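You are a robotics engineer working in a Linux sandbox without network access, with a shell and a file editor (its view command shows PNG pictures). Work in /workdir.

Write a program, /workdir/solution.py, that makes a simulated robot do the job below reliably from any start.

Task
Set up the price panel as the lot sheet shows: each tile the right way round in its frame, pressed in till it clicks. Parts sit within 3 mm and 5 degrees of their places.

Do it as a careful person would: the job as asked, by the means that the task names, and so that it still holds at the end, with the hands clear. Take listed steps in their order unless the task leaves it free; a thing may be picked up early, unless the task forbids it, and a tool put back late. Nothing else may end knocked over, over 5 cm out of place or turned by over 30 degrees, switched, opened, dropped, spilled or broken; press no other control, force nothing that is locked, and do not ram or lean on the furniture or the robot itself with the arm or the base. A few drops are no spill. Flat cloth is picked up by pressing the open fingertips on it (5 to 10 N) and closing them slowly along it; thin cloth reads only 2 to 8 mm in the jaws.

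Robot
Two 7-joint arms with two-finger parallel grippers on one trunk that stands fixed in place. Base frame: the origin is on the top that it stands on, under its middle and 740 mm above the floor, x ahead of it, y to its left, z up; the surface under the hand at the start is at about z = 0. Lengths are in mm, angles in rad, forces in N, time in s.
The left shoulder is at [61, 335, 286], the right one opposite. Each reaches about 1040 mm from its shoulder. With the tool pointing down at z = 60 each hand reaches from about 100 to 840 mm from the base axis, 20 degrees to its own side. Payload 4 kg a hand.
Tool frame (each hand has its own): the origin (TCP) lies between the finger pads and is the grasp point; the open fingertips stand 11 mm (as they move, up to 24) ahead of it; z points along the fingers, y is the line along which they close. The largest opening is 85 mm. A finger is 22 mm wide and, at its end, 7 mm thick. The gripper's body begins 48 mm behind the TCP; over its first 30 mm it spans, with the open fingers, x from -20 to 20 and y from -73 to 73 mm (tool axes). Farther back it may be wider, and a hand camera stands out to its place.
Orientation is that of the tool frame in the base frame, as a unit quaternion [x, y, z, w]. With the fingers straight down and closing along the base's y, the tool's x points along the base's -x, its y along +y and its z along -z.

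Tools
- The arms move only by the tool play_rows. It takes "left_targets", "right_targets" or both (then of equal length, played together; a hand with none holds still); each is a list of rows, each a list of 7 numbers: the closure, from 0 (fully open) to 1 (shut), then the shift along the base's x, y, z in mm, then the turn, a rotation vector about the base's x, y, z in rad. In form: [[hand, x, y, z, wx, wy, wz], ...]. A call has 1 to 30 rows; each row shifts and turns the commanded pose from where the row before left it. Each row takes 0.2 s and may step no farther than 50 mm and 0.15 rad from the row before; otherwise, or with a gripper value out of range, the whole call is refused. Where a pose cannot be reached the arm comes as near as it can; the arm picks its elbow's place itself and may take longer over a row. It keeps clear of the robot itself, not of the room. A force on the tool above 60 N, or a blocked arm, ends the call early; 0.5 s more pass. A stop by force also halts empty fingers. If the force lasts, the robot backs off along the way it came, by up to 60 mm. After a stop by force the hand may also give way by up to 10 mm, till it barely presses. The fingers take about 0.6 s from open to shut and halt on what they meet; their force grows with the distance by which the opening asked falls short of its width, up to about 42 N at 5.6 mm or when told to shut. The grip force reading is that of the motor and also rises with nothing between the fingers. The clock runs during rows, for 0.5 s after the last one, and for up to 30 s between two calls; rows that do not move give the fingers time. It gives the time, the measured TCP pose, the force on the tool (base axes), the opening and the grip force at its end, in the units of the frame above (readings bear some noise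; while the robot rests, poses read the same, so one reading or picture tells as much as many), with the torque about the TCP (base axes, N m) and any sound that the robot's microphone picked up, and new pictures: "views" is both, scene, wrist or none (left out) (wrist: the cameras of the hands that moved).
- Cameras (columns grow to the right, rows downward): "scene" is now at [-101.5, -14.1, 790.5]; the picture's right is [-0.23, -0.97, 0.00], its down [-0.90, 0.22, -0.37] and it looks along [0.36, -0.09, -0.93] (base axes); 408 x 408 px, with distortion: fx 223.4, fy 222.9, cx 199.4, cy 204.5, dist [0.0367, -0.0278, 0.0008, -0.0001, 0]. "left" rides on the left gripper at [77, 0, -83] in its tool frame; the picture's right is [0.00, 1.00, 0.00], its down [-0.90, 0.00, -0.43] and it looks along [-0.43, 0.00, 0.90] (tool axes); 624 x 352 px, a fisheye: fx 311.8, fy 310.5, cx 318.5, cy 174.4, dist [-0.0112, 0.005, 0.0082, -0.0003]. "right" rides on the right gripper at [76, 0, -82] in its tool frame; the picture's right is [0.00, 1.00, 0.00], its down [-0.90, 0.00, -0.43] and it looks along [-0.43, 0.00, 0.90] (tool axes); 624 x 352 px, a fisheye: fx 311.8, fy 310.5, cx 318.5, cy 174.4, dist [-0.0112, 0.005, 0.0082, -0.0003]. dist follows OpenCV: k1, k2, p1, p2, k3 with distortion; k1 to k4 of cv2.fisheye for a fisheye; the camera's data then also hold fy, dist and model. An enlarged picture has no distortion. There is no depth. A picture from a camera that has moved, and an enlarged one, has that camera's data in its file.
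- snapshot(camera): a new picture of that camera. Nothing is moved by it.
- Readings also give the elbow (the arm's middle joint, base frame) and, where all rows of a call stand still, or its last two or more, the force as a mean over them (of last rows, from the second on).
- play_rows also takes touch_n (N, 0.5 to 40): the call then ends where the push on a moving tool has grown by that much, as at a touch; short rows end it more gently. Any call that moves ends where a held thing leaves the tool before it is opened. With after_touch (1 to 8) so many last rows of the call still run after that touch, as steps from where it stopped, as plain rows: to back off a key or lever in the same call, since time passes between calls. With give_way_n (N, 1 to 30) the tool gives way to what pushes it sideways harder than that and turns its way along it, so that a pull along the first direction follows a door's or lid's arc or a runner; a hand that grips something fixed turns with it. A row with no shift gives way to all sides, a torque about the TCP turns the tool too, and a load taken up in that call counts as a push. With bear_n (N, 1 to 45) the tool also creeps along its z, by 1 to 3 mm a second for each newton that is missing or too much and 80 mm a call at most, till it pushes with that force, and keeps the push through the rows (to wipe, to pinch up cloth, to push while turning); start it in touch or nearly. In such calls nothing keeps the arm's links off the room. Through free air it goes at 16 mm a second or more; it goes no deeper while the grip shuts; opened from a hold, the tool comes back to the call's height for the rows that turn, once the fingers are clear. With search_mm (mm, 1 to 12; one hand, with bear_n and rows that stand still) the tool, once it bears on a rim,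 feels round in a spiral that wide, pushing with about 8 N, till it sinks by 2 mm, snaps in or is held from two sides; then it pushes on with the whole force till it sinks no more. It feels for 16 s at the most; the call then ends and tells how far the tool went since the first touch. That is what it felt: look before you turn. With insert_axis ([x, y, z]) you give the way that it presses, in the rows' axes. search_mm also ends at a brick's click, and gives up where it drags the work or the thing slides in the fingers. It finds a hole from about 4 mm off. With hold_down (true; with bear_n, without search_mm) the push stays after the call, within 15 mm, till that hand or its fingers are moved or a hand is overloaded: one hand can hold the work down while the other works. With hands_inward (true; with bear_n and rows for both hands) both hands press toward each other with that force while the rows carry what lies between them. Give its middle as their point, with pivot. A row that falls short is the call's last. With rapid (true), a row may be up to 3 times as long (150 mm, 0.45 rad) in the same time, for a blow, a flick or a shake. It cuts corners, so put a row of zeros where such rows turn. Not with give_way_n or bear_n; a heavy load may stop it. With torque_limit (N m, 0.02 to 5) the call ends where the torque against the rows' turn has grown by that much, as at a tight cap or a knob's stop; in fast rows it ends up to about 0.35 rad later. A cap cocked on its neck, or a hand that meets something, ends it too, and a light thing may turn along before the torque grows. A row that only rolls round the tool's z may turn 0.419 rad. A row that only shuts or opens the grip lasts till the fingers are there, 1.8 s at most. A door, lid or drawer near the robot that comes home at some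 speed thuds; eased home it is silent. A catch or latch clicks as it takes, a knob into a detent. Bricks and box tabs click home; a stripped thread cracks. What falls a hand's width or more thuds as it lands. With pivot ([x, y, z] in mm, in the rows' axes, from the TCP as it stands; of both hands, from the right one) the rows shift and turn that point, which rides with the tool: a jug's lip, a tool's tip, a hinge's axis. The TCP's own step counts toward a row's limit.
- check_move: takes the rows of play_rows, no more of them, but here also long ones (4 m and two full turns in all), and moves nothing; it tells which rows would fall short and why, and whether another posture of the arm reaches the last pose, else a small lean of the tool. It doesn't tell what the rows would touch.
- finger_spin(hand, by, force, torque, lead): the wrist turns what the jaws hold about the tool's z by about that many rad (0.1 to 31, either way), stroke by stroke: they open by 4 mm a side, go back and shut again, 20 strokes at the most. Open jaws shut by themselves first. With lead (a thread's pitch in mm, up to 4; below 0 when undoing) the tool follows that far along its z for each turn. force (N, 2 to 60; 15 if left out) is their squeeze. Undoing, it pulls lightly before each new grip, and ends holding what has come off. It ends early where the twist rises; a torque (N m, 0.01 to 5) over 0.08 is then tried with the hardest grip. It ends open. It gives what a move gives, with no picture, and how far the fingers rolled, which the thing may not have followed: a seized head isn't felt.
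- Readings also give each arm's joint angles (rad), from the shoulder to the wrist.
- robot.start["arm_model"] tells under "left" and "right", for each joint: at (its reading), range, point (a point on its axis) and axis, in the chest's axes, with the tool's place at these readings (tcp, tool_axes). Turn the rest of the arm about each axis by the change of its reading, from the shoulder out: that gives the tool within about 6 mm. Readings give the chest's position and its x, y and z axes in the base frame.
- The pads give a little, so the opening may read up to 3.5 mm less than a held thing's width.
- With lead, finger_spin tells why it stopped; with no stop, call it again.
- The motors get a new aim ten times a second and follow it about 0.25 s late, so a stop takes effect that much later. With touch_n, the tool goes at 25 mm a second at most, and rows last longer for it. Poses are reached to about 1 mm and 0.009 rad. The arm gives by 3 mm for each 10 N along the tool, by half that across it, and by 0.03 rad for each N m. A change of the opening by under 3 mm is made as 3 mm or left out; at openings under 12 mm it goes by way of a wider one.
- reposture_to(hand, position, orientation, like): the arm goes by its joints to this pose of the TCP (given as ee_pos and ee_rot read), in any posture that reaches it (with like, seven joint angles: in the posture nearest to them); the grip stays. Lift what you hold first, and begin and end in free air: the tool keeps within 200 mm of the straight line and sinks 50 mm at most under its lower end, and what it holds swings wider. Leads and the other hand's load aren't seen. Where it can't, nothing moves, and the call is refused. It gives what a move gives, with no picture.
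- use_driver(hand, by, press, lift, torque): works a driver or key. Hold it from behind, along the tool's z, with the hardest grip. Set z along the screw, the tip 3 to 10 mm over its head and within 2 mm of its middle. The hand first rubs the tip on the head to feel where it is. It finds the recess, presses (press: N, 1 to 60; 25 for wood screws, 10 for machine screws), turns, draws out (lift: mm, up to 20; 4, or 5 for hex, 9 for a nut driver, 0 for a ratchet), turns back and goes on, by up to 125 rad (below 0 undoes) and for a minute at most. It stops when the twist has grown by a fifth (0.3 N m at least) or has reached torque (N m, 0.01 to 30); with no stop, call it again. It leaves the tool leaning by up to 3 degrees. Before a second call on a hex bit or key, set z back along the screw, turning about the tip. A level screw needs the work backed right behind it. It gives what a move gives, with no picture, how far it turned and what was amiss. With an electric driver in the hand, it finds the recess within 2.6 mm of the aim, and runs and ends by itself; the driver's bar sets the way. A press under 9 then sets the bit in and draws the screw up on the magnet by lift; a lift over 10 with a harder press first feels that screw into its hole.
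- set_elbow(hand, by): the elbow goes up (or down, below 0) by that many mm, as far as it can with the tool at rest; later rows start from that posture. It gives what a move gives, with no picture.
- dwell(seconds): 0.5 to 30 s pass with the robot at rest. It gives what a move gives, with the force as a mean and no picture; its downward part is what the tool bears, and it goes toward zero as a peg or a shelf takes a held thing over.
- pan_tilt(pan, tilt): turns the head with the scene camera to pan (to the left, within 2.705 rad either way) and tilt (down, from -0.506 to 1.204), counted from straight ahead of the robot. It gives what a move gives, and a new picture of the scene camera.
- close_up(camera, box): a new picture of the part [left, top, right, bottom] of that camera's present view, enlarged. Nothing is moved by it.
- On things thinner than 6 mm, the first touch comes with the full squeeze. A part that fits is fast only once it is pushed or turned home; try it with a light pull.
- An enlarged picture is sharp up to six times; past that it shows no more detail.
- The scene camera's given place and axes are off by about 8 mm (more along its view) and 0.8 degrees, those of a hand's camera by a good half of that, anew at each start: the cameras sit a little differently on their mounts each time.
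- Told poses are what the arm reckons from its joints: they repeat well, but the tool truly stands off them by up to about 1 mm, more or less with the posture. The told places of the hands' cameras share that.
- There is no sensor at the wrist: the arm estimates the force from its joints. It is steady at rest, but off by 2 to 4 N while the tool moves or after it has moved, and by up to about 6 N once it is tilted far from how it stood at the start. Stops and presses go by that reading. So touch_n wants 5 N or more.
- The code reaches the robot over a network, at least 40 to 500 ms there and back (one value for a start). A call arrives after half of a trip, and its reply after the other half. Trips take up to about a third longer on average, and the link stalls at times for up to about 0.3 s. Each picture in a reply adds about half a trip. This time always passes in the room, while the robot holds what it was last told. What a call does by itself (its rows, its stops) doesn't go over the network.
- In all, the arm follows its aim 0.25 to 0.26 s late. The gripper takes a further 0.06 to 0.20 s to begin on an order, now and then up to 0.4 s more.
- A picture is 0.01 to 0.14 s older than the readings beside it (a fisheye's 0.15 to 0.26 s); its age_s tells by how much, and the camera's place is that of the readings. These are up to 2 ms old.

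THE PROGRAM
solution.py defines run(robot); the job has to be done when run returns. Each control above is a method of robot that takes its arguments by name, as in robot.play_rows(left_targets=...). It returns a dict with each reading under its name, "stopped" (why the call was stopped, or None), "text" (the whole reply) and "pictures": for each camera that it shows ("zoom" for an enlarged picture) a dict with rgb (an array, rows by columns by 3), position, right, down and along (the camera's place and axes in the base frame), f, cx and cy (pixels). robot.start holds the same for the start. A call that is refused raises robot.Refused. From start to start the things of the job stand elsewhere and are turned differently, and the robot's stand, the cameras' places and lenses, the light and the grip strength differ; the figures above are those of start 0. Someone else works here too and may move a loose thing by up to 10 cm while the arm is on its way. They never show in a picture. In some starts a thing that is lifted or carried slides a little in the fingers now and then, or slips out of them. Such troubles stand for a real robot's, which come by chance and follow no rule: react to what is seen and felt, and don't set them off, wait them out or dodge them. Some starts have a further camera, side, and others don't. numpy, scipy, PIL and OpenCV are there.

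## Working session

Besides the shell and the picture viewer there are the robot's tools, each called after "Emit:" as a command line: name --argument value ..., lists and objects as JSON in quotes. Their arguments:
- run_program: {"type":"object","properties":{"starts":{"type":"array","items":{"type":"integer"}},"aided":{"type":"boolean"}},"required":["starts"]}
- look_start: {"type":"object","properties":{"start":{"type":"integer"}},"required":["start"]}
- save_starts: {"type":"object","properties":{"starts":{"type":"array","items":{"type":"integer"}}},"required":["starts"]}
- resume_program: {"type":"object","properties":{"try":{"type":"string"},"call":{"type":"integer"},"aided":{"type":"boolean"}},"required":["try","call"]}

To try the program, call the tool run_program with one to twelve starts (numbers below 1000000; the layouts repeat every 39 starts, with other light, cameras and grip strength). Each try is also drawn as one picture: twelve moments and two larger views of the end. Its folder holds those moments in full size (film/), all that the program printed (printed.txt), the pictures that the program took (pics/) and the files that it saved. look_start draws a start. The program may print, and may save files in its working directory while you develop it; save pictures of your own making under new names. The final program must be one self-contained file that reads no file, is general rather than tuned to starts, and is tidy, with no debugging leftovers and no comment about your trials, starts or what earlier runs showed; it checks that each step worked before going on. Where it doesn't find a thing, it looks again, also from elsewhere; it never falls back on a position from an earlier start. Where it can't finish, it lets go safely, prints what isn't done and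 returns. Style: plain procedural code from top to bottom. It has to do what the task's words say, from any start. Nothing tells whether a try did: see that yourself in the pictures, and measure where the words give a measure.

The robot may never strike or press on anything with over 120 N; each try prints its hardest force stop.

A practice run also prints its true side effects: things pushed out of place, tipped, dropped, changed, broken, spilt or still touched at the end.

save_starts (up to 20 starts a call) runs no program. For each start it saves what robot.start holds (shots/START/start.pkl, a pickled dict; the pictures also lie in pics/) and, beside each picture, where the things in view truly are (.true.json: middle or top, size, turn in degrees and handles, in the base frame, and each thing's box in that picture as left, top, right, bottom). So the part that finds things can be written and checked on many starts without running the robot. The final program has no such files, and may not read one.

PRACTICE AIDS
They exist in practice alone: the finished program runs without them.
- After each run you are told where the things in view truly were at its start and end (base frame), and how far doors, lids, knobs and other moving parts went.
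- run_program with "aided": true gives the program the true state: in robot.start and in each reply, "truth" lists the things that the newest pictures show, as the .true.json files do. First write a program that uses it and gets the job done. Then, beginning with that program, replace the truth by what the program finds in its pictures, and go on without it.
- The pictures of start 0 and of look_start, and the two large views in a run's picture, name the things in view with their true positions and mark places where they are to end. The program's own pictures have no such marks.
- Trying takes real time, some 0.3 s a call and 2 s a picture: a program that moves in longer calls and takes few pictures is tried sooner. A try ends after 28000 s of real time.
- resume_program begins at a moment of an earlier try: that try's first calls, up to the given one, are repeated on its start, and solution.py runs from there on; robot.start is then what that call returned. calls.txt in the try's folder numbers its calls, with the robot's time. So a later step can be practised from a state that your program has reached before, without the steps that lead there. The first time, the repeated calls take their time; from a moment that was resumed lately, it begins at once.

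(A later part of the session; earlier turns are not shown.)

View /tmp/a.png

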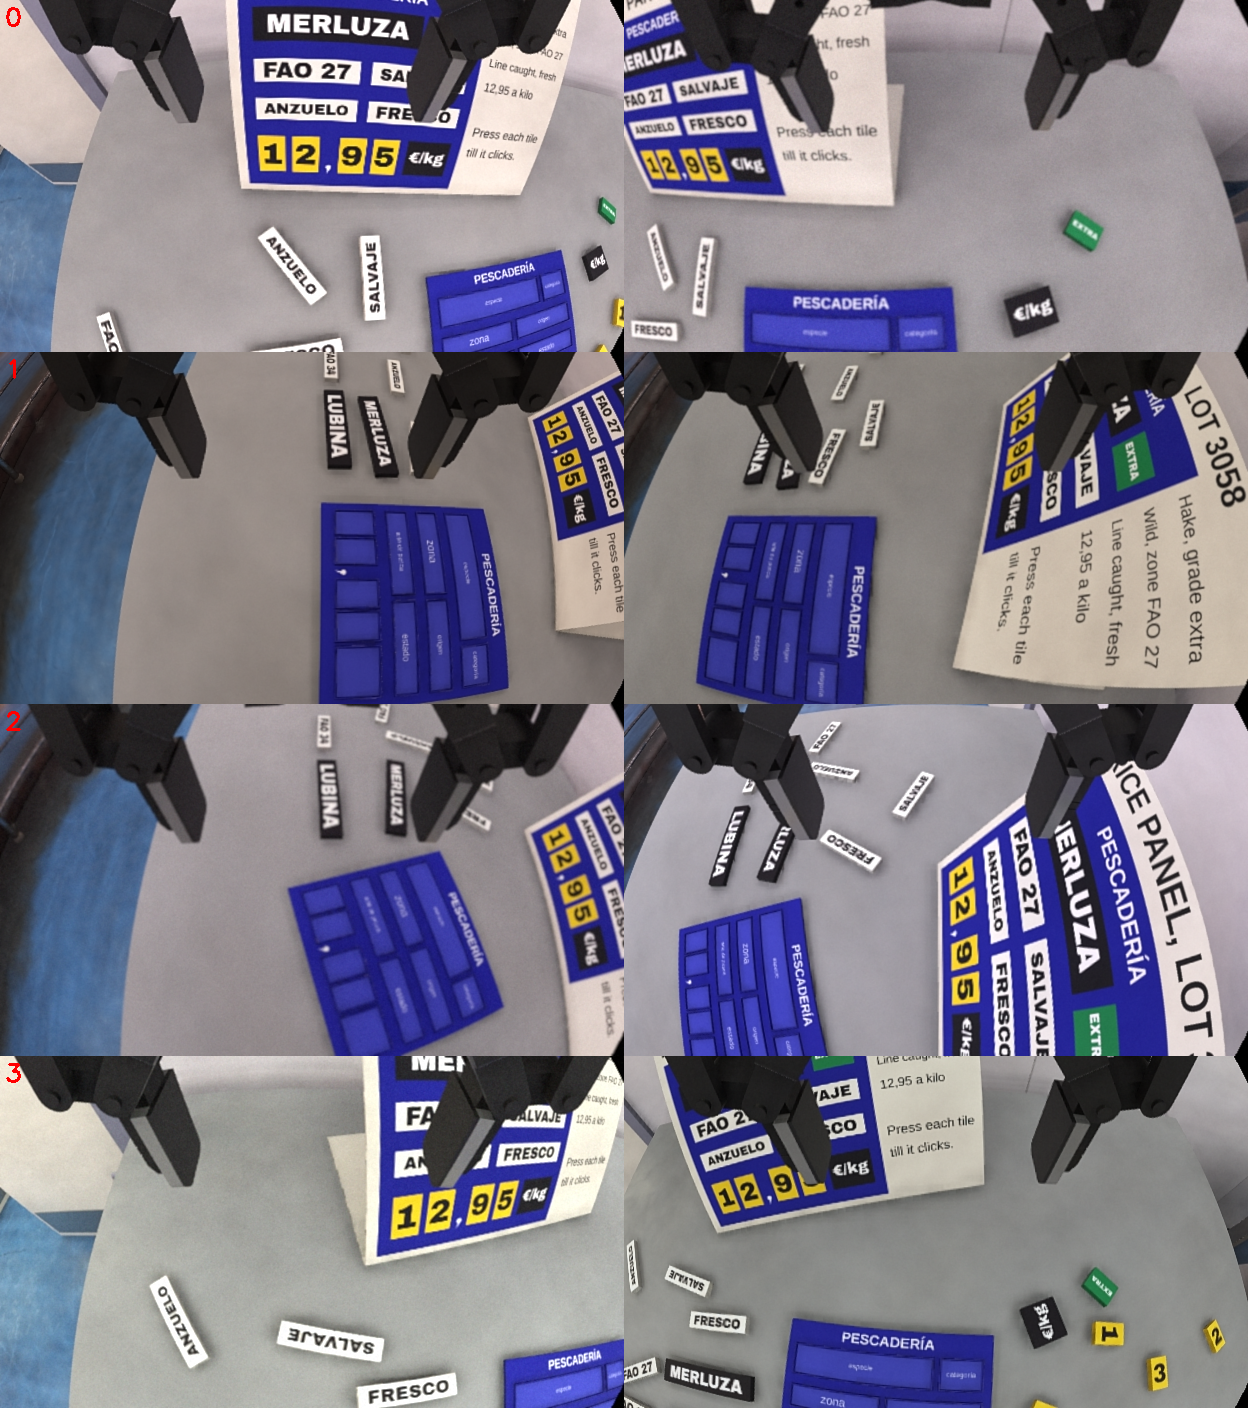

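View /tmp/b.png

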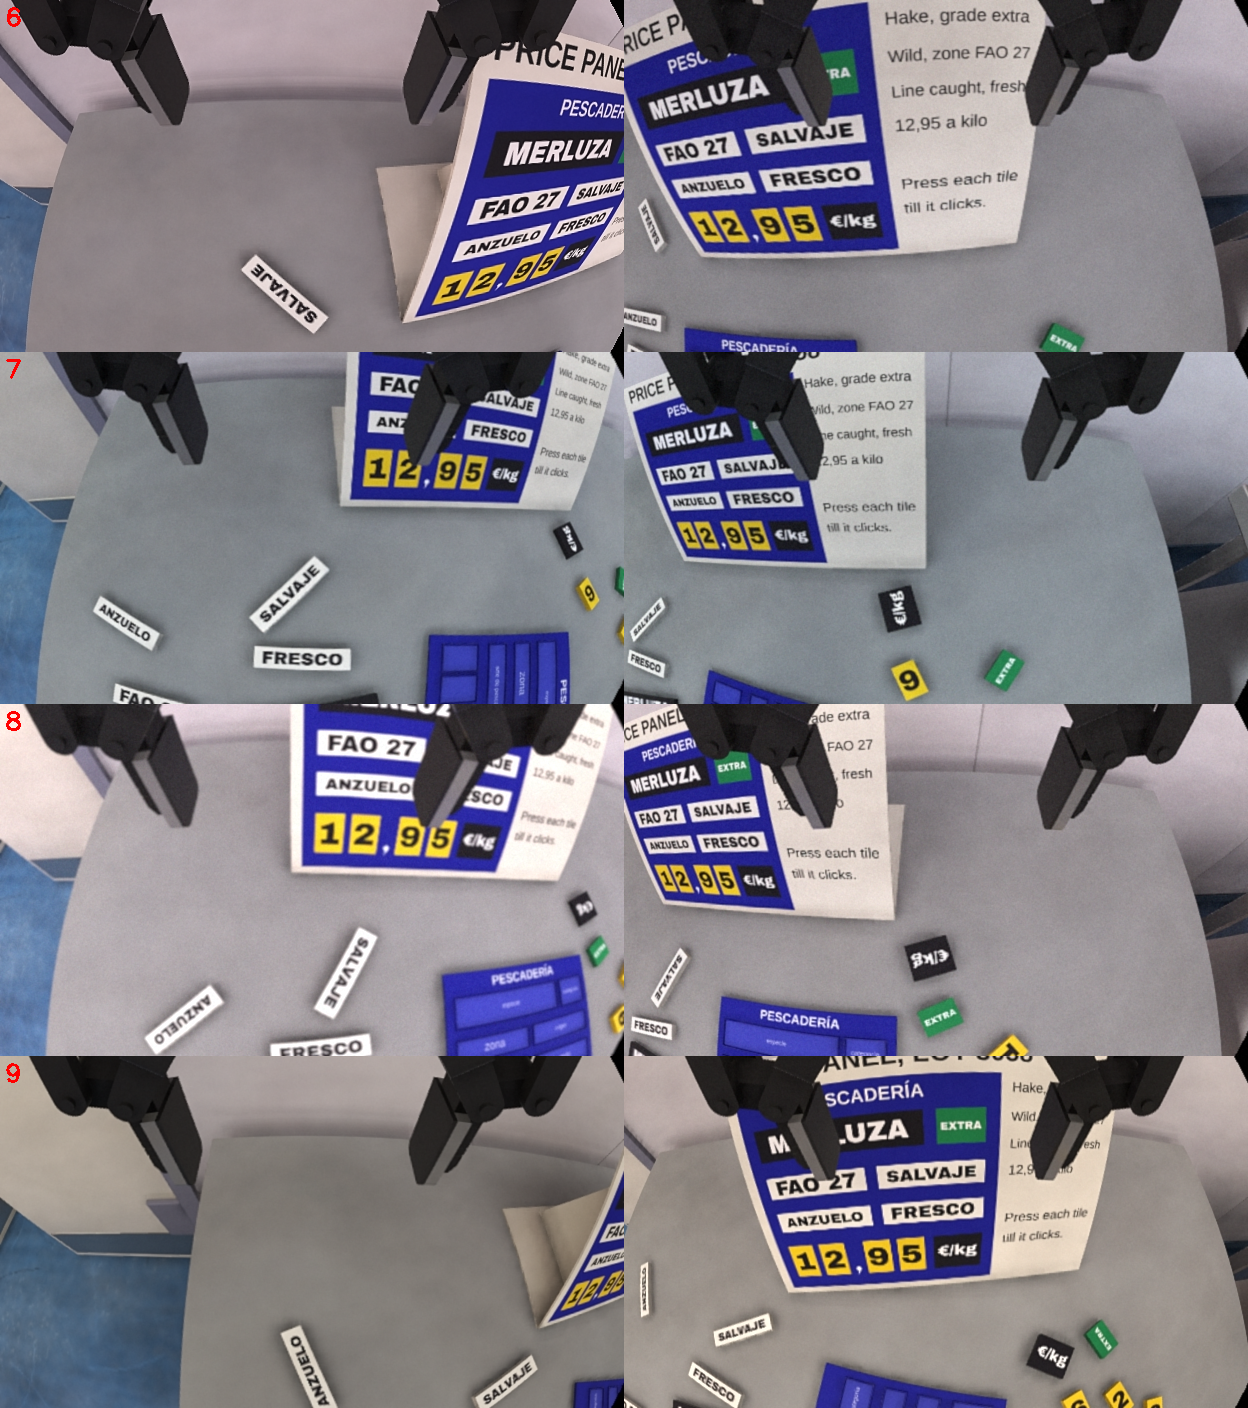

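```bash
cd /workdir; mkdir -p dev; cat > dev/base.py <<'E'
import numpy as np, cv2, pickle, time
from scipy.spatial.transform import Rotation as Rot
DOWN = np.diag([-1.0, 1.0, -1.0])
def rz(a): return Rot.from_rotvec([0,0,a]).as_matrix()
def pose(r,h): return np.array(r[h+'_ee_pos'],float), Rot.from_quat(r[h+'_ee_rot']).as_matrix()
class S: pass
def init(robot):
    S.robot=robot; S.r=robot.start
    S.cmd={h:pose(S.r,h) for h in('left','right')}
    S.grip={'left':0,'right':0}
    S.shots=[]
def goto(h,p,R,grip=None,step=45,turn=0.14,**kw):
    p0,R0=S.cmd[h]
    if grip is not None: S.grip[h]=grip
    d=np.array(p,float)-p0; w=Rot.from_matrix(R@R0.T).as_rotvec()
    n=max(1,int(np.ceil(max(np.linalg.norm(d)/step,np.linalg.norm(w)/turn))))
    rows=[[S.grip[h],*(d/n),*(w/n)] for _ in range(n)]
    rows=[[float(v) for v in r] for r in rows]
    for i in range(0,n,30):
        S.r=S.robot.play_rows(**{h+'_targets':rows[i:i+30]},**kw)
    S.cmd[h]=(np.array(p,float),R)
    return S.r
def keep(r,tag):
    S.shots.append((tag,r)); pickle.dump(S.shots,open('shots.pkl','wb'))
E
cat dev/base.py > solution.py; cat >> solution.py <<'E'
def run(robot):
    init(robot)
    print([a for a in dir(robot) if not a.startswith('_')])
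    T={t['name']:t for t in robot.start['truth']}
    print(robot.start['truth'][:2])
    c=np.array(T['price panel']['centre'])
    r=goto('left',[400,300,300],DOWN)
    R=DOWN@Rot.from_rotvec([0,0.444,0]).as_matrix()
    print(R@np.array([-0.43,0,0.9]))
    p=c+np.array([0,0,260])-R@np.array([76,0,-82])
    r=goto('right',p,R,views='wrist'); print(r['text']); print(r.keys()); keep(r,'top')
    r=robot.close_up(camera='right',box=[130,0,490,352]); print(r['text']); keep(r,'z')
    print({k:(v if k!='rgb' else v.shape) for k,v in r['pictures']['zoom'].items()})
    r=robot.close_up(camera='right',box=[260,130,364,190]); print(r['text']); keep(r,'z')
    print({k:(v if k!='rgb' else v.shape) for k,v in r['pictures']['zoom'].items()})
    r=robot.close_up(camera='right',box=[200,30,320,150]); print(r['text']); keep(r,'z')
    print({k:(v if k!='rgb' else v.shape) for k,v in r['pictures']['zoom'].items()})
    r=goto('right',[c[0]-60,c[1]-60,40],DOWN,views='wrist'); print(r['text']); keep(r,'low')
    r=robot.close_up(camera='right',box=[220,60,420,260]); keep(r,'z')
    r=robot.check_move(right_targets=[[0,700,0,0,0,0,0],[0,100,0,0,0,0,0]]); print(r)
    r=robot.check_move(right_targets=[[0,0,0,0,0,0,1.0],[0,0,0,0,0,0,1.0],[0,0,0,0,0,0,-3.0],[0,0,0,0,0,0,-3.0]]); print(r['text'])
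    r=goto('right',[c[0]-60,c[1]-60,200],DOWN)
E
```

```text
(no output)
```

Emit:
run_program --starts '[0]' --aided true

```text
start 0: the program ran to its end; ended at 10 s after 10 calls; force stops 0; side effects: none; picture: runs/004_start0/film.png
truly, at the start (base frame, mm): price panel middle [297.0, -178.0, 6.0], turned -87.0 degrees; hake tile middle [245.0, 72.0, 6.0], turned -84.0 degrees; grade tile middle [477.0, -464.0, 6.0], turned -127.0 degrees; northern zone tile middle [298.0, 349.0, 6.0], turned -154.0 degrees; wild caught tile middle [413.0, 23.0, 6.0], turned 1.0 degrees; line caught tile middle [430.0, 120.0, 6.0], turned -142.0 degrees; fresh tile middle [321.0, 113.0, 6.0], turned -80.0 degrees; number one tile middle [287.0, -438.0, 6.0], turned -112.0 degrees; number two tile middle [134.0, -575.0, 6.0], turned 58.0 degrees; number nine tile middle [223.0, -361.0, 6.0], turned 33.0 degrees; number five tile middle [42.0, -220.0, 6.0], turned -21.0 degrees; unit tile middle [386.0, -385.0, 6.0], turned -77.0 degrees; lot sheet middle [621.0, -25.0, 133.0], turned -92.0 degrees; sea bass tile middle [175.0, 90.0, 6.0], turned -90.0 degrees; number three tile middle [265.0, -520.0, 6.0], turned -91.0 degrees; number seven tile middle [180.0, -440.0, 6.0], turned -88.0 degrees
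truly, at the end (base frame, mm): price panel middle [297.0, -178.0, 6.0], turned -87.0 degrees; hake tile middle [245.0, 72.0, 6.0], turned -84.0 degrees; grade tile middle [477.0, -464.0, 6.0], turned -127.0 degrees; northern zone tile middle [298.0, 349.0, 6.0], turned -154.0 degrees; wild caught tile middle [413.0, 23.0, 6.0], turned 1.0 degrees; line caught tile middle [430.0, 120.0, 6.0], turned -142.0 degrees; fresh tile middle [321.0, 113.0, 6.0], turned -80.0 degrees; number one tile middle [287.0, -438.0, 6.0], turned -112.0 degrees; number two tile middle [134.0, -575.0, 6.0], turned 58.0 degrees; number nine tile middle [223.0, -361.0, 6.0], turned 33.0 degrees; number five tile middle [42.0, -220.0, 6.0], turned -21.0 degrees; unit tile middle [386.0, -385.0, 6.0], turned -77.0 degrees; number seven tile middle [180.0, -440.0, 6.0], turned -88.0 degrees; number three tile middle [265.0, -520.0, 6.0], turned -91.0 degrees; central zone tile middle [175.0, 260.0, 6.0], turned -93.0 degrees; sea bass tile middle [175.0, 90.0, 6.0], turned -90.0 degrees
price panel', 'centre': [297.0, -178.0, 6.0], 'size': [250.0, 236.0, 11.0], 'yaw': -87.0, 'tilt': 0, 'foot_top_z': [0.0, 11.0]}, {'name': 'hake tile', 'centre': [245.0, 72.0, 6.0], 'size': [164.0, 34.0, 11.0], 'yaw': -84.0, 'tilt': 0, 'foot_top_z': [0.0, 11.0]}, {'name': 'grade tile', 'centre': [477.0, -464.0, 6.0], 'size': [46.0, 34.0, 11.0], 'yaw': -127.0, 'tilt': 0, 'foot_top_z': [0.0, 11.0]}, {'name': 'northern zone tile', 'centre': [298.0, 349.0, 6.0], 'size': [105.0, 24.0, 11.0], 'yaw': -154.0, 'tilt': 0, 'foot_top_z': [0.0, 11.0]}, {'name': 'wild caught tile', 'centre': [413.0, 23.0, 6.0], 'size': [105.0, 24.0, 11.0], 'yaw': 1.0, 'tilt': 0, 'foot_top_z': [0.0, 11.0]}, {'name': 'line caught tile', 'centre':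 [430.0, 120.0, 6.0], 'size': [105.0, 24.0, 11.0], 'yaw': -142.0, 'tilt': 0, 'foot_top_z': [0.0, 11.0]}, {'name': 'fresh tile', 'centre': [321.0, 113.0, 6.0], 'size': [105.0, 24.0, 11.0], 'yaw': -80.0, 'tilt': 0, 'foot_top_z': [0.0, 11.0]}, {'name': 'number one tile', 'centre': [287.0, -438.0, 6.0], 'size': [30.0, 46.0, 11.0], 'yaw': -112.0, 'tilt': 0, 'foot_top_z': [0.0, 11.0]}, {'name': 'number nine tile', 'centre': [223.0, -361.0, 6.0], 'size': [30.0, 46.0, 11.0], 'yaw': 33.0, 'tilt': 0, 'foot_top_z': [0.0, 11.0]}, {'name': 'number five tile', 'centre': [42.0, -220.0, 6.0], 'size': [30.0, 46.0, 11.0], 'yaw': -21.0, 'tilt': 0, 'foot_top_z': [0.0, 11.0]}, {'name': 'unit tile', 'centre': [386.0, -385.0, 6.0], 'size': [54.0, 46.0, 11.0], 'yaw': -77.0, 'tilt': 0, 'foot_top_z': [0.0, 11.0]}, {'name': 'number seven tile', 'centre': [180.0, -440.0, 6.0], 'size': [30.0, 46.0, 11.0], 'yaw': -88.0, 'tilt': 0, 'foot_top_z': [0.0, 11.0]}, {'name': 'number three tile', 'centre': [265.0, -520.0, 6.0], 'size': [30.0, 46.0, 11.0], 'yaw': -91.0, 'tilt': 0, 'foot_top_z': [0.0, 11.0]}, {'name': 'sea bass tile', 'centre': [175.0, 90.0, 6.0], 'size': [164.0, 34.0, 11.0], 'yaw': -90.0, 'tilt': 0, 'foot_top_z': [0.0, 11.0]}, {'name': 'central zone tile', 'centre': [175.0, 260.0, 6.0], 'size': [105.0, 24.0, 11.0], 'yaw': -93.0, 'tilt': 0, 'foot_top_z': [0.0, 11.0]}, {'name': 'lot sheet', 'centre': [621.0, -25.0, 133.0], 'size': [420.0, 193.0, 265.0], 'yaw': -92.0, 'tilt': 0, 'foot_top_z': [0.0, 265.0]}], 'pictures': {}}
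right hand would fall short: row 2, 3, 4 (row 2: joint 4 at its end (1 is at the shoulder); short by 3.0 mm and 0.209 rad; no clear posture reaches the last pose from here; it does with the tool turned by [-0.262, 0.017, -0.017] rad about the base axes)
```

```bash
cd /workdir; ls -R runs/004_start0 | head -50; cut -c1-700 runs/004_start0/printed.txt; cat runs/004_start0/calls.txt | cut -c1-200
```

```text
runs/004_start0:
calls.txt
film
film.png
pics
printed.txt
shots.pkl
solution.py

runs/004_start0/film:
00_0s.png
01_0s.png
02_5s.png
03_5s.png
04_5s.png
05_5s.png
06_10s.png
07_10s.png
08_10s.png
09_10s.png
10_10s.png
11_10s.png

runs/004_start0/pics:
000_left.json
000_left.png
000_right.json
000_right.png
000_scene.json
000_scene.png
002_right.json
002_right.png
003_zoom.json
003_zoom.png
004_zoom.json
004_zoom.png
006_zoom.json
006_zoom.png
007_right.json
007_right.png
008_zoom.json
008_zoom.png
['Refused', 'start']
[{'name': 'price panel', 'centre': [297.0, -178.0, 6.0], 'size': [250.0, 236.0, 11.0], 'yaw': -87.0, 'tilt': 0, 'foot_top_z': [0.0, 11.0]}, {'name': 'hake tile', 'centre': [245.0, 72.0, 6.0], 'size': [164.0, 34.0, 11.0], 'yaw': -84.0, 'tilt': 0, 'foot_top_z': [0.0, 11.0]}]
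[ 0.00170794  0.         -0.99744528]
t: 4.3
left_ee_pos: [400.7, 299.3, 299.7]
left_ee_rot: [0.0, 1.0, 0.0, 0.0]
left_ft_force: [0.2, -1.5, 0.9]
left_ft_torque: [0.2, 0.09, -0.04]
left_finger_gap: 85.1
left_grip_force: 0.0
left_joint angles: [-0.346, 0.127, -0.487, 1.765, 0.063, 1.264, 2.985]
left_elbow: [106.0, 352.9, 704.0]
right_ee_pos: [329.5, -177.4, 159.1]
right_ee_rot: [0.001, 0.975, -0.001, -0.221]
right_ft_force: [0.4, -0.4, -2.0]
right_ft_torque: [-0.12, 0.3, 0.07]
right_finger_gap: 85.1
right_grip_force: 0.0
right_joint angles: [-0.222, 0.7, -0.911, 1.805, 0.279, 1.264, 2.342]
right_elbow: [319.1, -396.0, 611.0]
right joints allow a turn about the tool's z of: [6.283, -1.745]
chest position: [-0.1, -0.0, 285.6]
chest axes: [[1.0, 0.0, 0.0], [0.0, 1.0, 0.0], [0.0, 0.0, 1.0]]
head pan, tilt: [-0.236, 1.196]
dict_keys(['stopped', 'text', 't', 'left_ee_pos', 'left_ee_rot', 'left_ft_force', 'left_ft_torque', 'left_finger_gap', 'left_grip_force', 'left_joint angles', 'left_elbow', 'right_ee_pos', 'right_ee_rot', 'right_ft_force', 'right_ft_torque', 'right_finger_gap', 'right_grip_force', 'right_joint angles', 'right_elbow', "right joints allow a turn about the tool's z of", 'chest position', 'chest axes', 'head pan, tilt', 'truth', 'pictures'])
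1.33 times; it has an f, cx and cy of its own
{'position': array([ 296.4, -177.5,  266.3]), 'right': array([1.4e-03, 1.0e+00, 3.0e-04]), 'down': array([ 1.0e+00, -1.4e-03,  3.0e-04]), 'along': array([ 3.e-04,  3.e-04, -1.e+00]), 'f': 413.5, 'cx': 331.2, 'cy': 308.1, 'age_s': 0.245, 'rgb': (624, 624, 3)}
5.90 times; it has an f, cx and cy of its own
{'position': array([ 296.4, -177.6,  266.2]), 'right': array([1.2e-03, 1.0e+00, 5.0e-04]), 'down': array([ 1.0e+00, -1.2e-03,  2.0e-04]), 'along': array([ 2.e-04,  5.e-04, -1.e+00]), 'f': 1840.2, 'cx': 351.7, 'cy': 399.0, 'age_s': 0.245, 'rgb': (624, 624, 3)}
4.41 times; it has an f, cx and cy of its own
{'position': array([ 296.4, -177.6,  266.2]), 'right': array([1.1e-03, 1.0e+00, 4.0e-04]), 'down': array([ 1.0e+00, -1.1e-03,  3.0e-04]), 'along': array([ 3.e-04,  4.e-04, -1.e+00]), 'f': 1374.7, 'cx': 607.2, 'cy': 731.9, 'age_s': 0.226, 'rgb': (624, 624, 3)}
t: 7.5
left_ee_pos: [400.7, 299.3, 299.6]
left_ee_rot: [0.0, 1.0, 0.0, 0.0]
left_ft_force: [0.1, -1.7, 0.6]
left_ft_torque: [0.25, 0.08, -0.03]
left_finger_gap: 85.1
left_grip_force: 0.0
left_joint angles: [-0.346, 0.127, -0.487, 1.765, 0.063, 1.264, 2.985]
left_elbow: [106.0, 352.9, 704.0]
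right_ee_pos: [246.8, -231.2, 52.9]
right_ee_rot: [0.001, 1.0, 0.002, -0.024]
right_ft_force: [0.0, 1.2, -0.5]
right_ft_torque: [-0.2, 0.13, 0.22]
right_finger_gap: 85.1
right_grip_force: 0.1
right_joint angles: [-0.138, 0.555, -0.782, 2.531, 0.997, 0.421, 1.606]
right_elbow: [275.1, -367.2, 646.0]
right hand out of reach, approached as far as the arm can: row 4 (row 4: joint 4 at its end (1 is at the shoulder); short by 18.0 mm and 0.052 rad)
right joints allow a turn about the tool's z of: [5.061, -1.92]
chest position: [-0.1, -0.0, 285.6]
chest axes: [[1.0, -0.0001, 0.0], [0.0001, 1.0, 0.0], [0.0, 0.0, 1.0]]
head pan, tilt: [-0.236, 1.196]
{'stopped': None, 'text': 'right hand would fall short: row 1, 2 (row 1: joint 4 at its end (1 is at the shoulder); short by 176.0 mm and 0.0 rad; no clear posture reaches the last pose from here)', 'right hand would fall short': 'row 1, 2 (row 1: joint 4 at its end (1 is at the shoulder); short by 176.0 mm and 0.0 rad; no clear posture reaches the last pose from here)', 'truth': [{'name': 'price panel', 'centre': [297.0, -178.0, 6.0], 'size': [250.0, 236.0, 11.0], 'yaw': -87.0, 'tilt': 0, 'foot_top_z': [0.0, 11.0]}, {'name': 'hake tile', 'centre': [245.0, 72.0, 6.0], 'size': [164.0, 34.0, 11.0], 'yaw': -84.0, 'tilt': 0, 'foot_top_z': [0.0, 11.0]}, {'name': 'grade tile', 'centre': [477.0, -4
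right hand would fall short: row 2, 3, 4 (row 2: joint 4 at its end (1 is at the shoulder); short by 3.0 mm and 0.209 rad; no clear posture reaches the last pose from here; it does with the tool turned by [-0.262, 0.017, -0.017] rad about the base axes)
1 2.4 s play_rows
2 4.3 s play_rows
3 4.7 s close_up
4 5.1 s close_up
5 5.5 s close_up
6 7.5 s play_rows
7 7.8 s close_up
8 8.2 s check_move
9 8.5 s check_move
10 10.4 s play_rows
```

View /workdir/runs/004_start0/film.png

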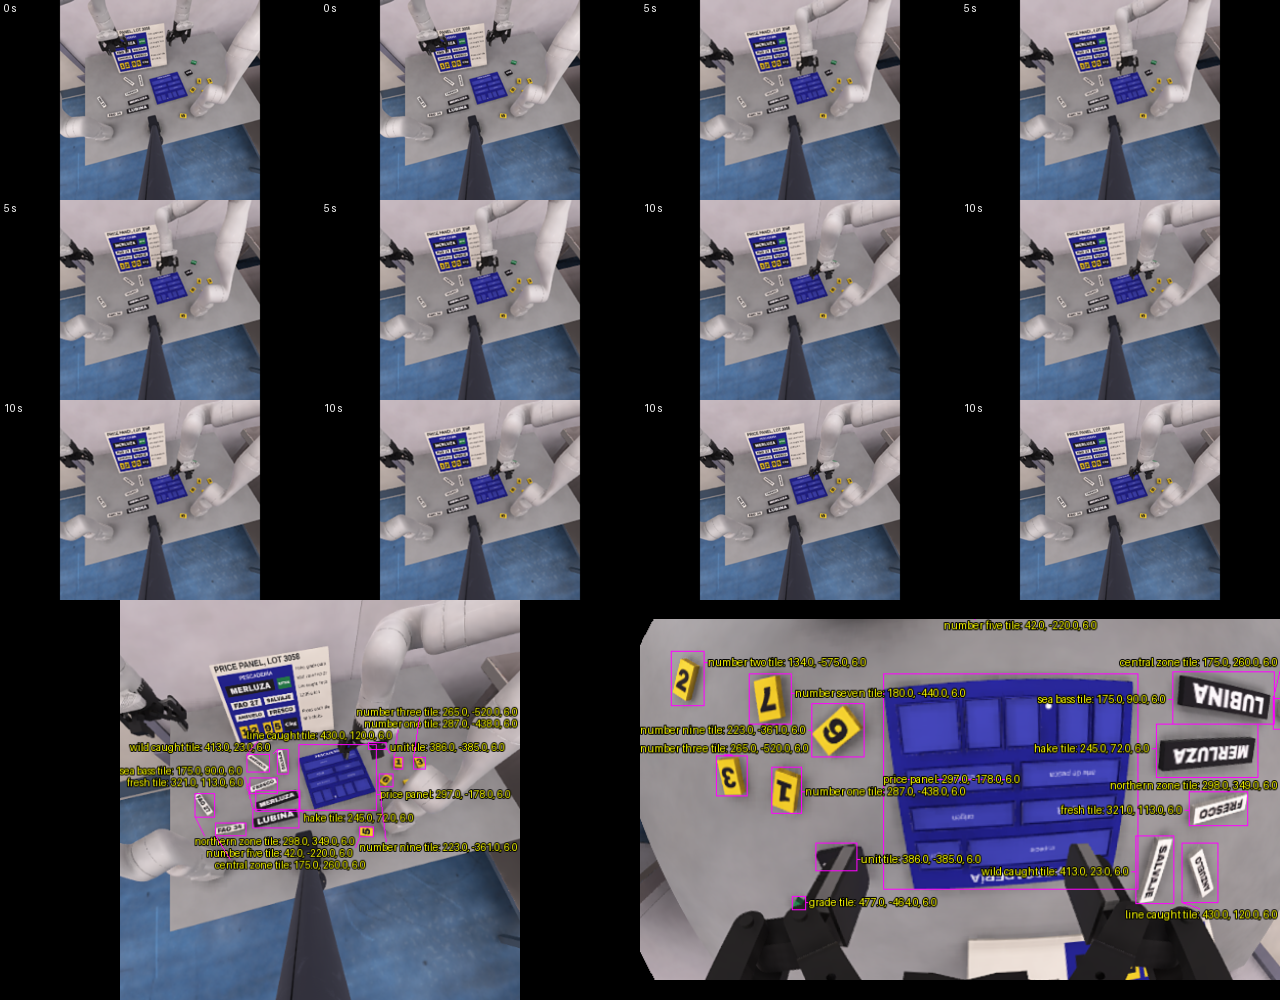

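```bash
cd /workdir; python3 -c "
import cv2,numpy as np
p='runs/004_start0/pics/'
a=[cv2.imread(p+n+'_zoom.png') for n in('003','004','006','008')]
cv2.imwrite('/tmp/a.png',np.vstack([np.hstack(a[:2]),np.hstack(a[2:])])[::-1,::-1])
"
```

```text
(no output)
```

View /tmp/a.png

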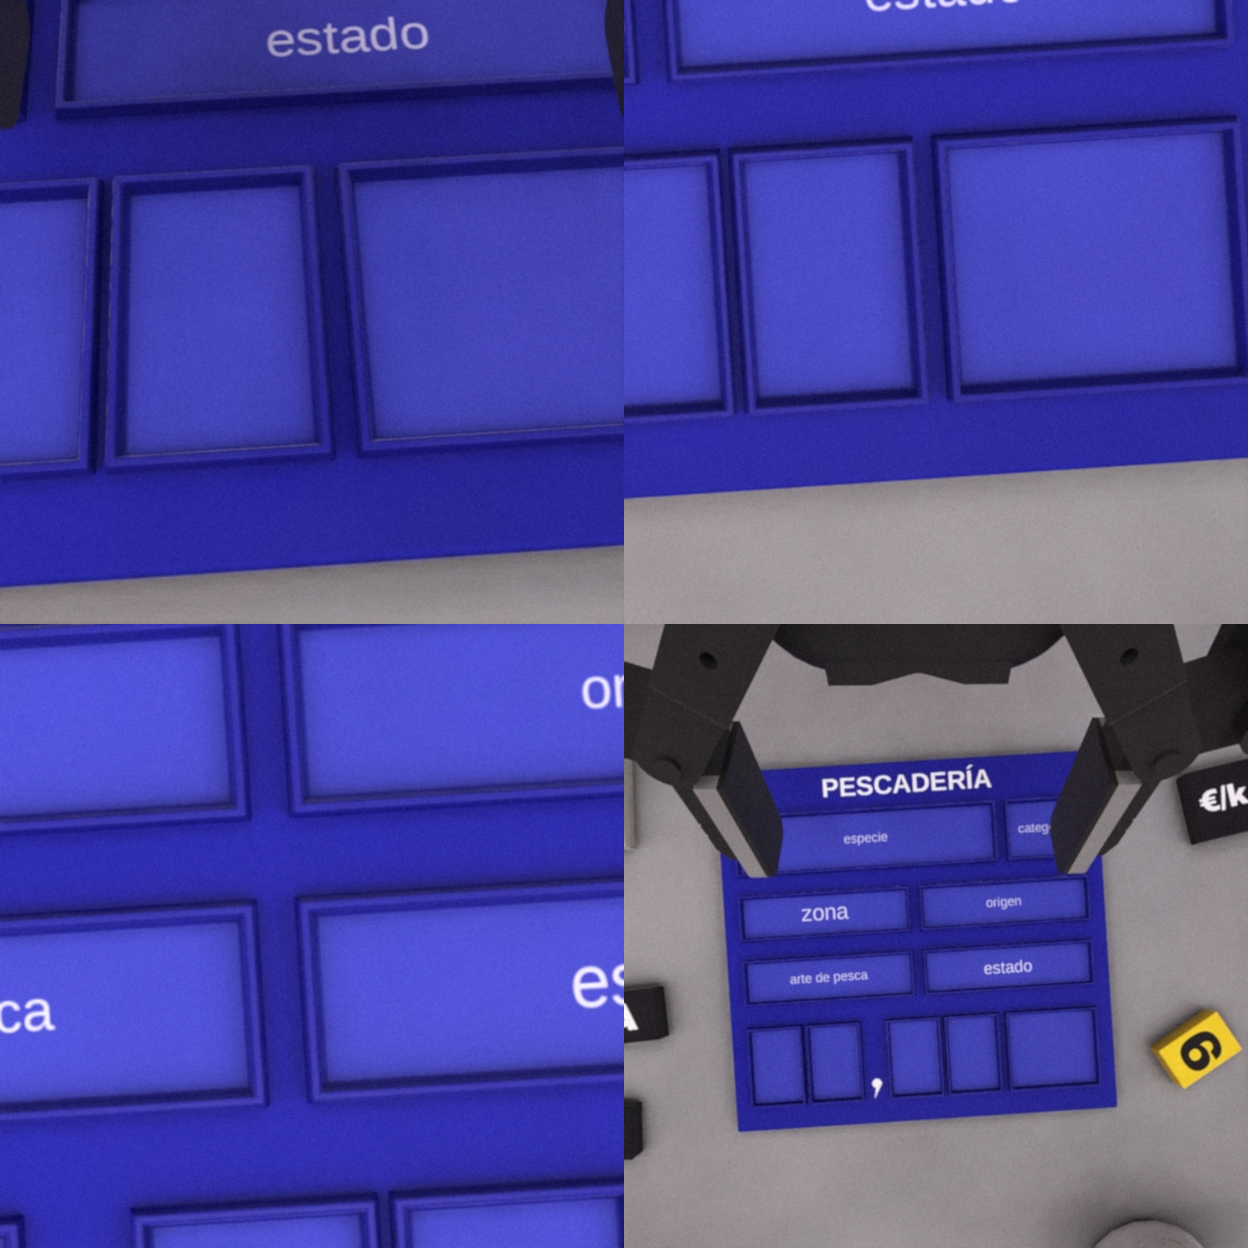

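```bash
cd /workdir
cat > dev/kin.py <<'E'
import numpy as np
from scipy.spatial.transform import Rotation as Rot
def arm_chain(start,hand):
    m=start['arm_model'][hand]
    A=np.array(start['chest axes']).T; o=np.array(start['chest position'])
    ax=np.array(m['axis'])@A.T; ax/=np.linalg.norm(ax,axis=1)[:,None]
    R=Rot.from_matrix(A@np.array(m['tool_axes']).T).as_matrix()
    return dict(at=np.array(m['at']),lim=np.array(m['range']),axis=ax,point=np.array(m['point'])@A.T+o,tcp=A@m['tcp']+o,R=R)
def forward(c,q):
    q=np.atleast_2d(q); n=len(q)
    R=np.tile(np.eye(3),(n,1,1)); t=np.zeros((n,3)); P=np.zeros((n,7,3)); Z=np.zeros((n,7,3))
    for j in range(7):
        P[:,j]=R@c['point'][j]+t; Z[:,j]=R@c['axis'][j]
        R=R@Rot.from_rotvec((q[:,j]-c['at'][j])[:,None]*c['axis'][j]).as_matrix()
        t=P[:,j]-R@c['point'][j]
    return R@c['tcp']+t,R@c['R'],P,Z
def inverse(c,p,R,q,iters=40,margin=0.06):
    q=np.array(np.atleast_2d(q),float)
    for _ in range(iters):
        pp,RR,P,Z=forward(c,q)
        e=np.hstack([(p-pp)/300,Rot.from_matrix(R@RR.transpose(0,2,1)).as_rotvec()])
        J=np.concatenate([np.cross(Z,pp[:,None]-P)/300,Z],2).transpose(0,2,1)
        dq=(J.transpose(0,2,1)@np.linalg.solve(J@J.transpose(0,2,1)+0.003*np.eye(6),e[...,None]))[...,0]
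        dq*=np.minimum(1,0.5/np.abs(dq).max(1,initial=1e-9))[:,None]
        q+=dq
        q[:,::2]=(q[:,::2]+np.pi)%(2*np.pi)-np.pi
        q[:,1::2]=np.clip(q[:,1::2],c['lim'][1::2,0]+margin,c['lim'][1::2,1]-margin)
    ok=(np.abs(e).max(1)<0.004)&(np.abs(q[:,::2])<c['lim'][::2,1]-margin).all(1)
    return q,ok
E
cat > /tmp/k.py <<'E'
import sys,pickle; sys.path.insert(0,'dev')
from kin import *
np.set_printoptions(precision=2,suppress=True,linewidth=150)
for s in (0,1):
  st=pickle.load(open(f'shots/{s}/start.pkl','rb'))
  for h in('left','right'):
    c=arm_chain(st,h)
    p,R,P,Z=forward(c,np.zeros(7)); print(h,p,'\n',R[0],'\n',np.hstack([P[0],Z[0]])) if s==0 else print(h,p)
st=pickle.load(open(f'shots/0/start.pkl','rb'))
c=arm_chain(st,'right')
for tag,r in pickle.load(open('runs/004_start0/shots.pkl','rb')):
    if 'right_ee_pos' in r: print(forward(c,r['right_joint angles'])[0],r['right_ee_pos'])
E
python3 /tmp/k.py
```

```text
left [[  59.8   328.58 1330.18]] 
 [[-1.  0. -0.]
 [-0. -1.  0.]
 [-0.  0.  1.]] 
 [[  59.9   330.    157.3     0.      0.     -1.  ]
 [  59.91  335.36  285.6    -0.      1.      0.  ]
 [  59.89  341.75  495.99    0.     -0.      1.  ]
 [  59.92  335.38  706.35   -0.      1.      0.  ]
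 [  59.88  329.04  914.74   -0.      0.      1.  ]
 [  59.85  328.79 1020.68    0.      1.     -0.  ]
 [  59.82  328.61 1188.18   -0.      0.      1.  ]]
right [[  59.9  -328.72 1330.17]] 
 [[-1. -0. -0.]
 [ 0. -1. -0.]
 [-0. -0.  1.]] 
 [[  59.9  -330.    157.3     0.      0.      1.  ]
 [  59.89 -335.42  285.6     0.      1.      0.  ]
 [  59.91 -341.76  496.07    0.      0.     -1.  ]
 [  59.91 -335.34  706.37    0.      1.      0.  ]
 [  59.87 -328.94  914.74    0.      0.     -1.  ]
 [  59.86 -328.84 1020.67    0.      1.      0.  ]
 [  59.87 -328.66 1188.17    0.      0.     -1.  ]]
left [[  59.98  328.65 1330.57]]
right [[  59.8  -328.79 1330.58]]
[[ 328.73 -177.57  158.67]] [329.5, -177.4, 159.1]
[[ 246.79 -231.28   52.64]] [246.8, -231.2, 52.9]
```

```bash
cd /workdir; python3 -c "
import pickle,cv2,numpy as np,json
ims=[]
for s,c in((21,'scene'),(20,'scene'),(8,'scene'),(27,'side'),(27,'scene'),(2,'scene')):
    d=pickle.load(open(f'shots/{s}/start.pkl','rb')); p=d['pictures'][c]
    v=np.array([250,0,200])-p['position']; u=p['cx']+p['f']*(v@p['right'])/(v@p['along']); w=p['cy']+p['f']*(v@p['down'])/(v@p['along'])
    r=min(204,int(p['f']*1100/np.linalg.norm(v)))
    im=cv2.getRectSubPix(p['rgb'],(2*r,2*r),(float(u),float(w)))
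    ims.append(cv2.resize(im[...,::-1],(560,560),interpolation=cv2.INTER_CUBIC))
cv2.imwrite('/tmp/a.png',np.vstack([np.hstack(ims[:3]),np.hstack(ims[3:])]))
"
```

```text
(no output)
```

View /tmp/a.png

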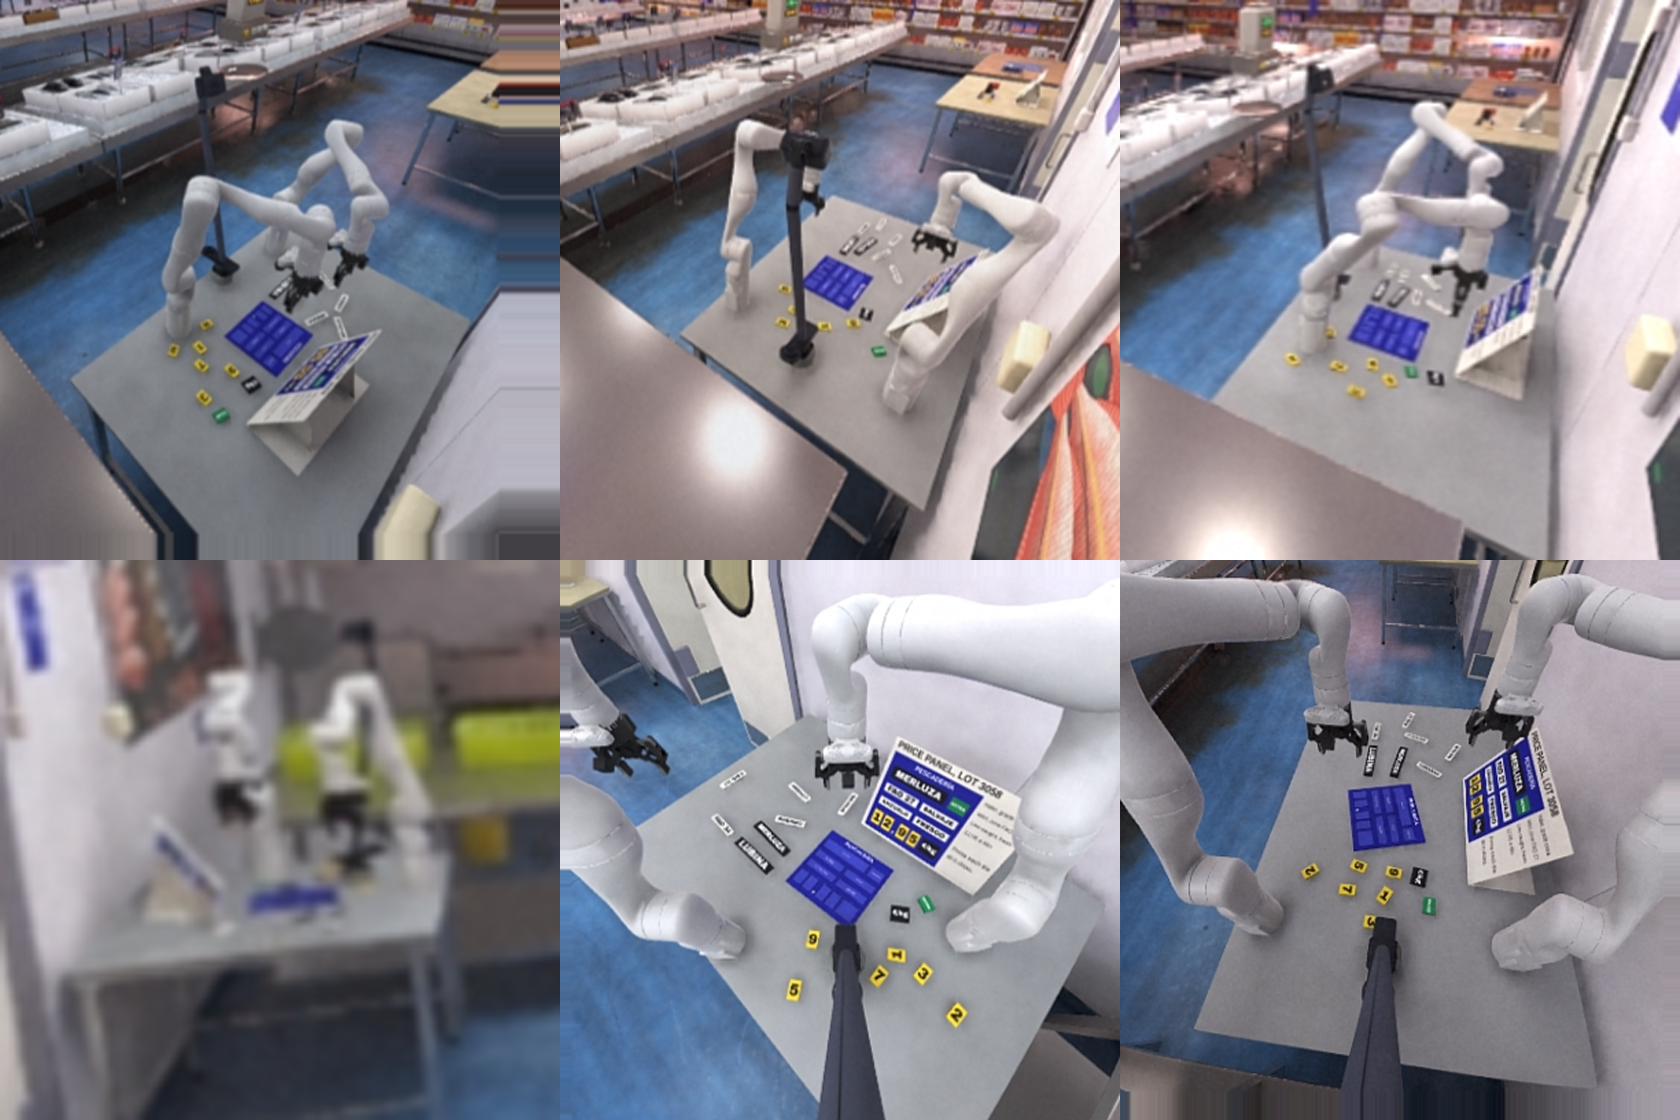

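```bash
cd /workdir; cat dev/base.py dev/kin.py > solution.py; cat >> solution.py <<'E'
CAM=np.array([76.5,0,-82.5])
def project(pic,X):
    v=np.atleast_2d(X)-pic['position']; x,y,z=v@pic['right'],v@pic['down'],v@pic['along']
    r=np.hypot(x,y)+1e-9; th=np.arctan2(r,z); k=pic['dist']
    d=th*(1+k[0]*th**2+k[1]*th**4+k[2]*th**6+k[3]*th**8)
    return np.stack([pic['cx']+pic['f']*d*x/r,pic['cy']+pic['fy']*d*y/r],1)
def jump(h,p,R):
    c=arm_chain(S.robot.start,h); q0=np.array(S.r[h+'_joint angles'])
    rng=np.random.default_rng(0)
    seeds=q0+rng.uniform(-1,1,(60,7))*[1,.3,1,.3,.5,.3,3]
    q,ok=inverse(c,np.array(p,float),R,seeds)
    if not ok.any(): print('no ik',p); return False
    q=q[ok]; el=forward(c,q)[2][:,3,2]
    q=q[np.argmin(np.abs(q-q0)@[1,1,1,1,1,1,.1]-el/50)]
    t=S.r['t']
    try: S.r=S.robot.reposture_to(hand=h,position=[float(v) for v in p],orientation=[float(v) for v in Rot.from_matrix(R).as_quat()],like=[float(v) for v in q])
    except S.robot.Refused as e: print('refused',p,e); return False
    S.cmd[h]=(np.array(p,float),R)
    pp,RR=pose(S.r,h)
    print('jump',h,'dt',round(S.r['t']-t,1),'err',np.round(pp-p,1),np.round(Rot.from_matrix(RR@R.T).as_rotvec(),3),'q',np.round(q,2),np.round(S.r[h+'_joint angles'],2),S.r['stopped'])
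    return True
def look(h,X,height,yaw=0,pitch=0.444):
    R=rz(yaw)@DOWN@Rot.from_rotvec([0,pitch,0]).as_matrix()
    along=R@np.array([-0.43,0,0.903])
    return jump(h,np.array(X)-along*height-R@CAM,R)
def zoom(h,pic,X,tag,m=6):
    uv=project(pic,X); lo=uv.min(0)-m; hi=uv.max(0)+m
    box=[int(max(0,lo[0])),int(max(0,lo[1])),int(min(624,hi[0])),int(min(352,hi[1]))]
    keep(S.robot.close_up(camera=h,box=box),tag)
def corners(t,z=11):
    R=rz(np.radians(t['yaw'])); w,h=t['size'][:2]
    return np.array([R@[i*w/2,j*h/2,0]+[*t['centre'][:2],z] for i in(-1,1) for j in(-1,1)])
def snap(h,tag):
    r=S.robot.snapshot(camera=h); r.update({k:v for k,v in S.r.items() if k not in r}); keep(r,tag); return r['pictures'][h]
def run(robot):
    init(robot)
    T={t['name']:t for t in robot.start['truth']}
    T['central zone tile']=dict(centre=[175,260,6],yaw=-93,size=[105,24,11],name='central zone tile')
    goto('right',[469,-273,400],DOWN); goto('left',[448,104,400],DOWN)
    goto('right',[380,-450,400],DOWN)
    for n in ['line caught tile','wild caught tile','fresh tile','northern zone tile','hake tile','sea bass tile','central zone tile']:
        t=T[n]
        if look('left',[*t['centre'][:2],11],260 if t['centre'][0]>200 else 330):
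            pic=snap('left','v '+n); zoom('left',pic,corners(t),'z '+n)
    # sheet
    look('left',[600,-25,120],480,0,0.1); pic=snap('left','v sheet'); keep(robot.close_up(camera='left',box=[140,0,492,352]),'z sheet')
    look('left',[600,-25,120],420,np.pi,1.15); pic=snap('left','v sheet'); keep(robot.close_up(camera='left',box=[140,0,492,352]),'z sheet')
    look('left',[0,0,150],450,np.pi,-0.6); pic=snap('left','v pole')
    look('left',[0,0,150],400,-2.0,-0.5); pic=snap('left','v pole')
    jump('left',[380,450,400],DOWN)
    for n in ['grade tile','unit tile','number one tile','number three tile','number nine tile','number seven tile','number two tile','number five tile']:
        t=T[n]
        if look('right',[*t['centre'][:2],11],260 if t['centre'][0]>200 else 350):
            pic=snap('right','v '+n); zoom('right',pic,corners(t),'z '+n,20)
    t=T['price panel']; c=np.array([*t['centre'][:2],6.])
    for yaw,pitch,hh in[(0,.444,330),(0,0,300),(1.57,0,300),(3.1,0,300),(-1.57,0,300),(1.57,.444,330)]:
        off=rz(yaw)@[40,0,0]
        if look('right',c+off,hh,yaw,pitch):
            pic=snap('right','v panel'); zoom('right',pic,corners(t),'z panel')
    goto('right',S.cmd['right'][0]+[0,0,100],S.cmd['right'][1]); print(S.r['text'])
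E
```

```text
(no output)
```

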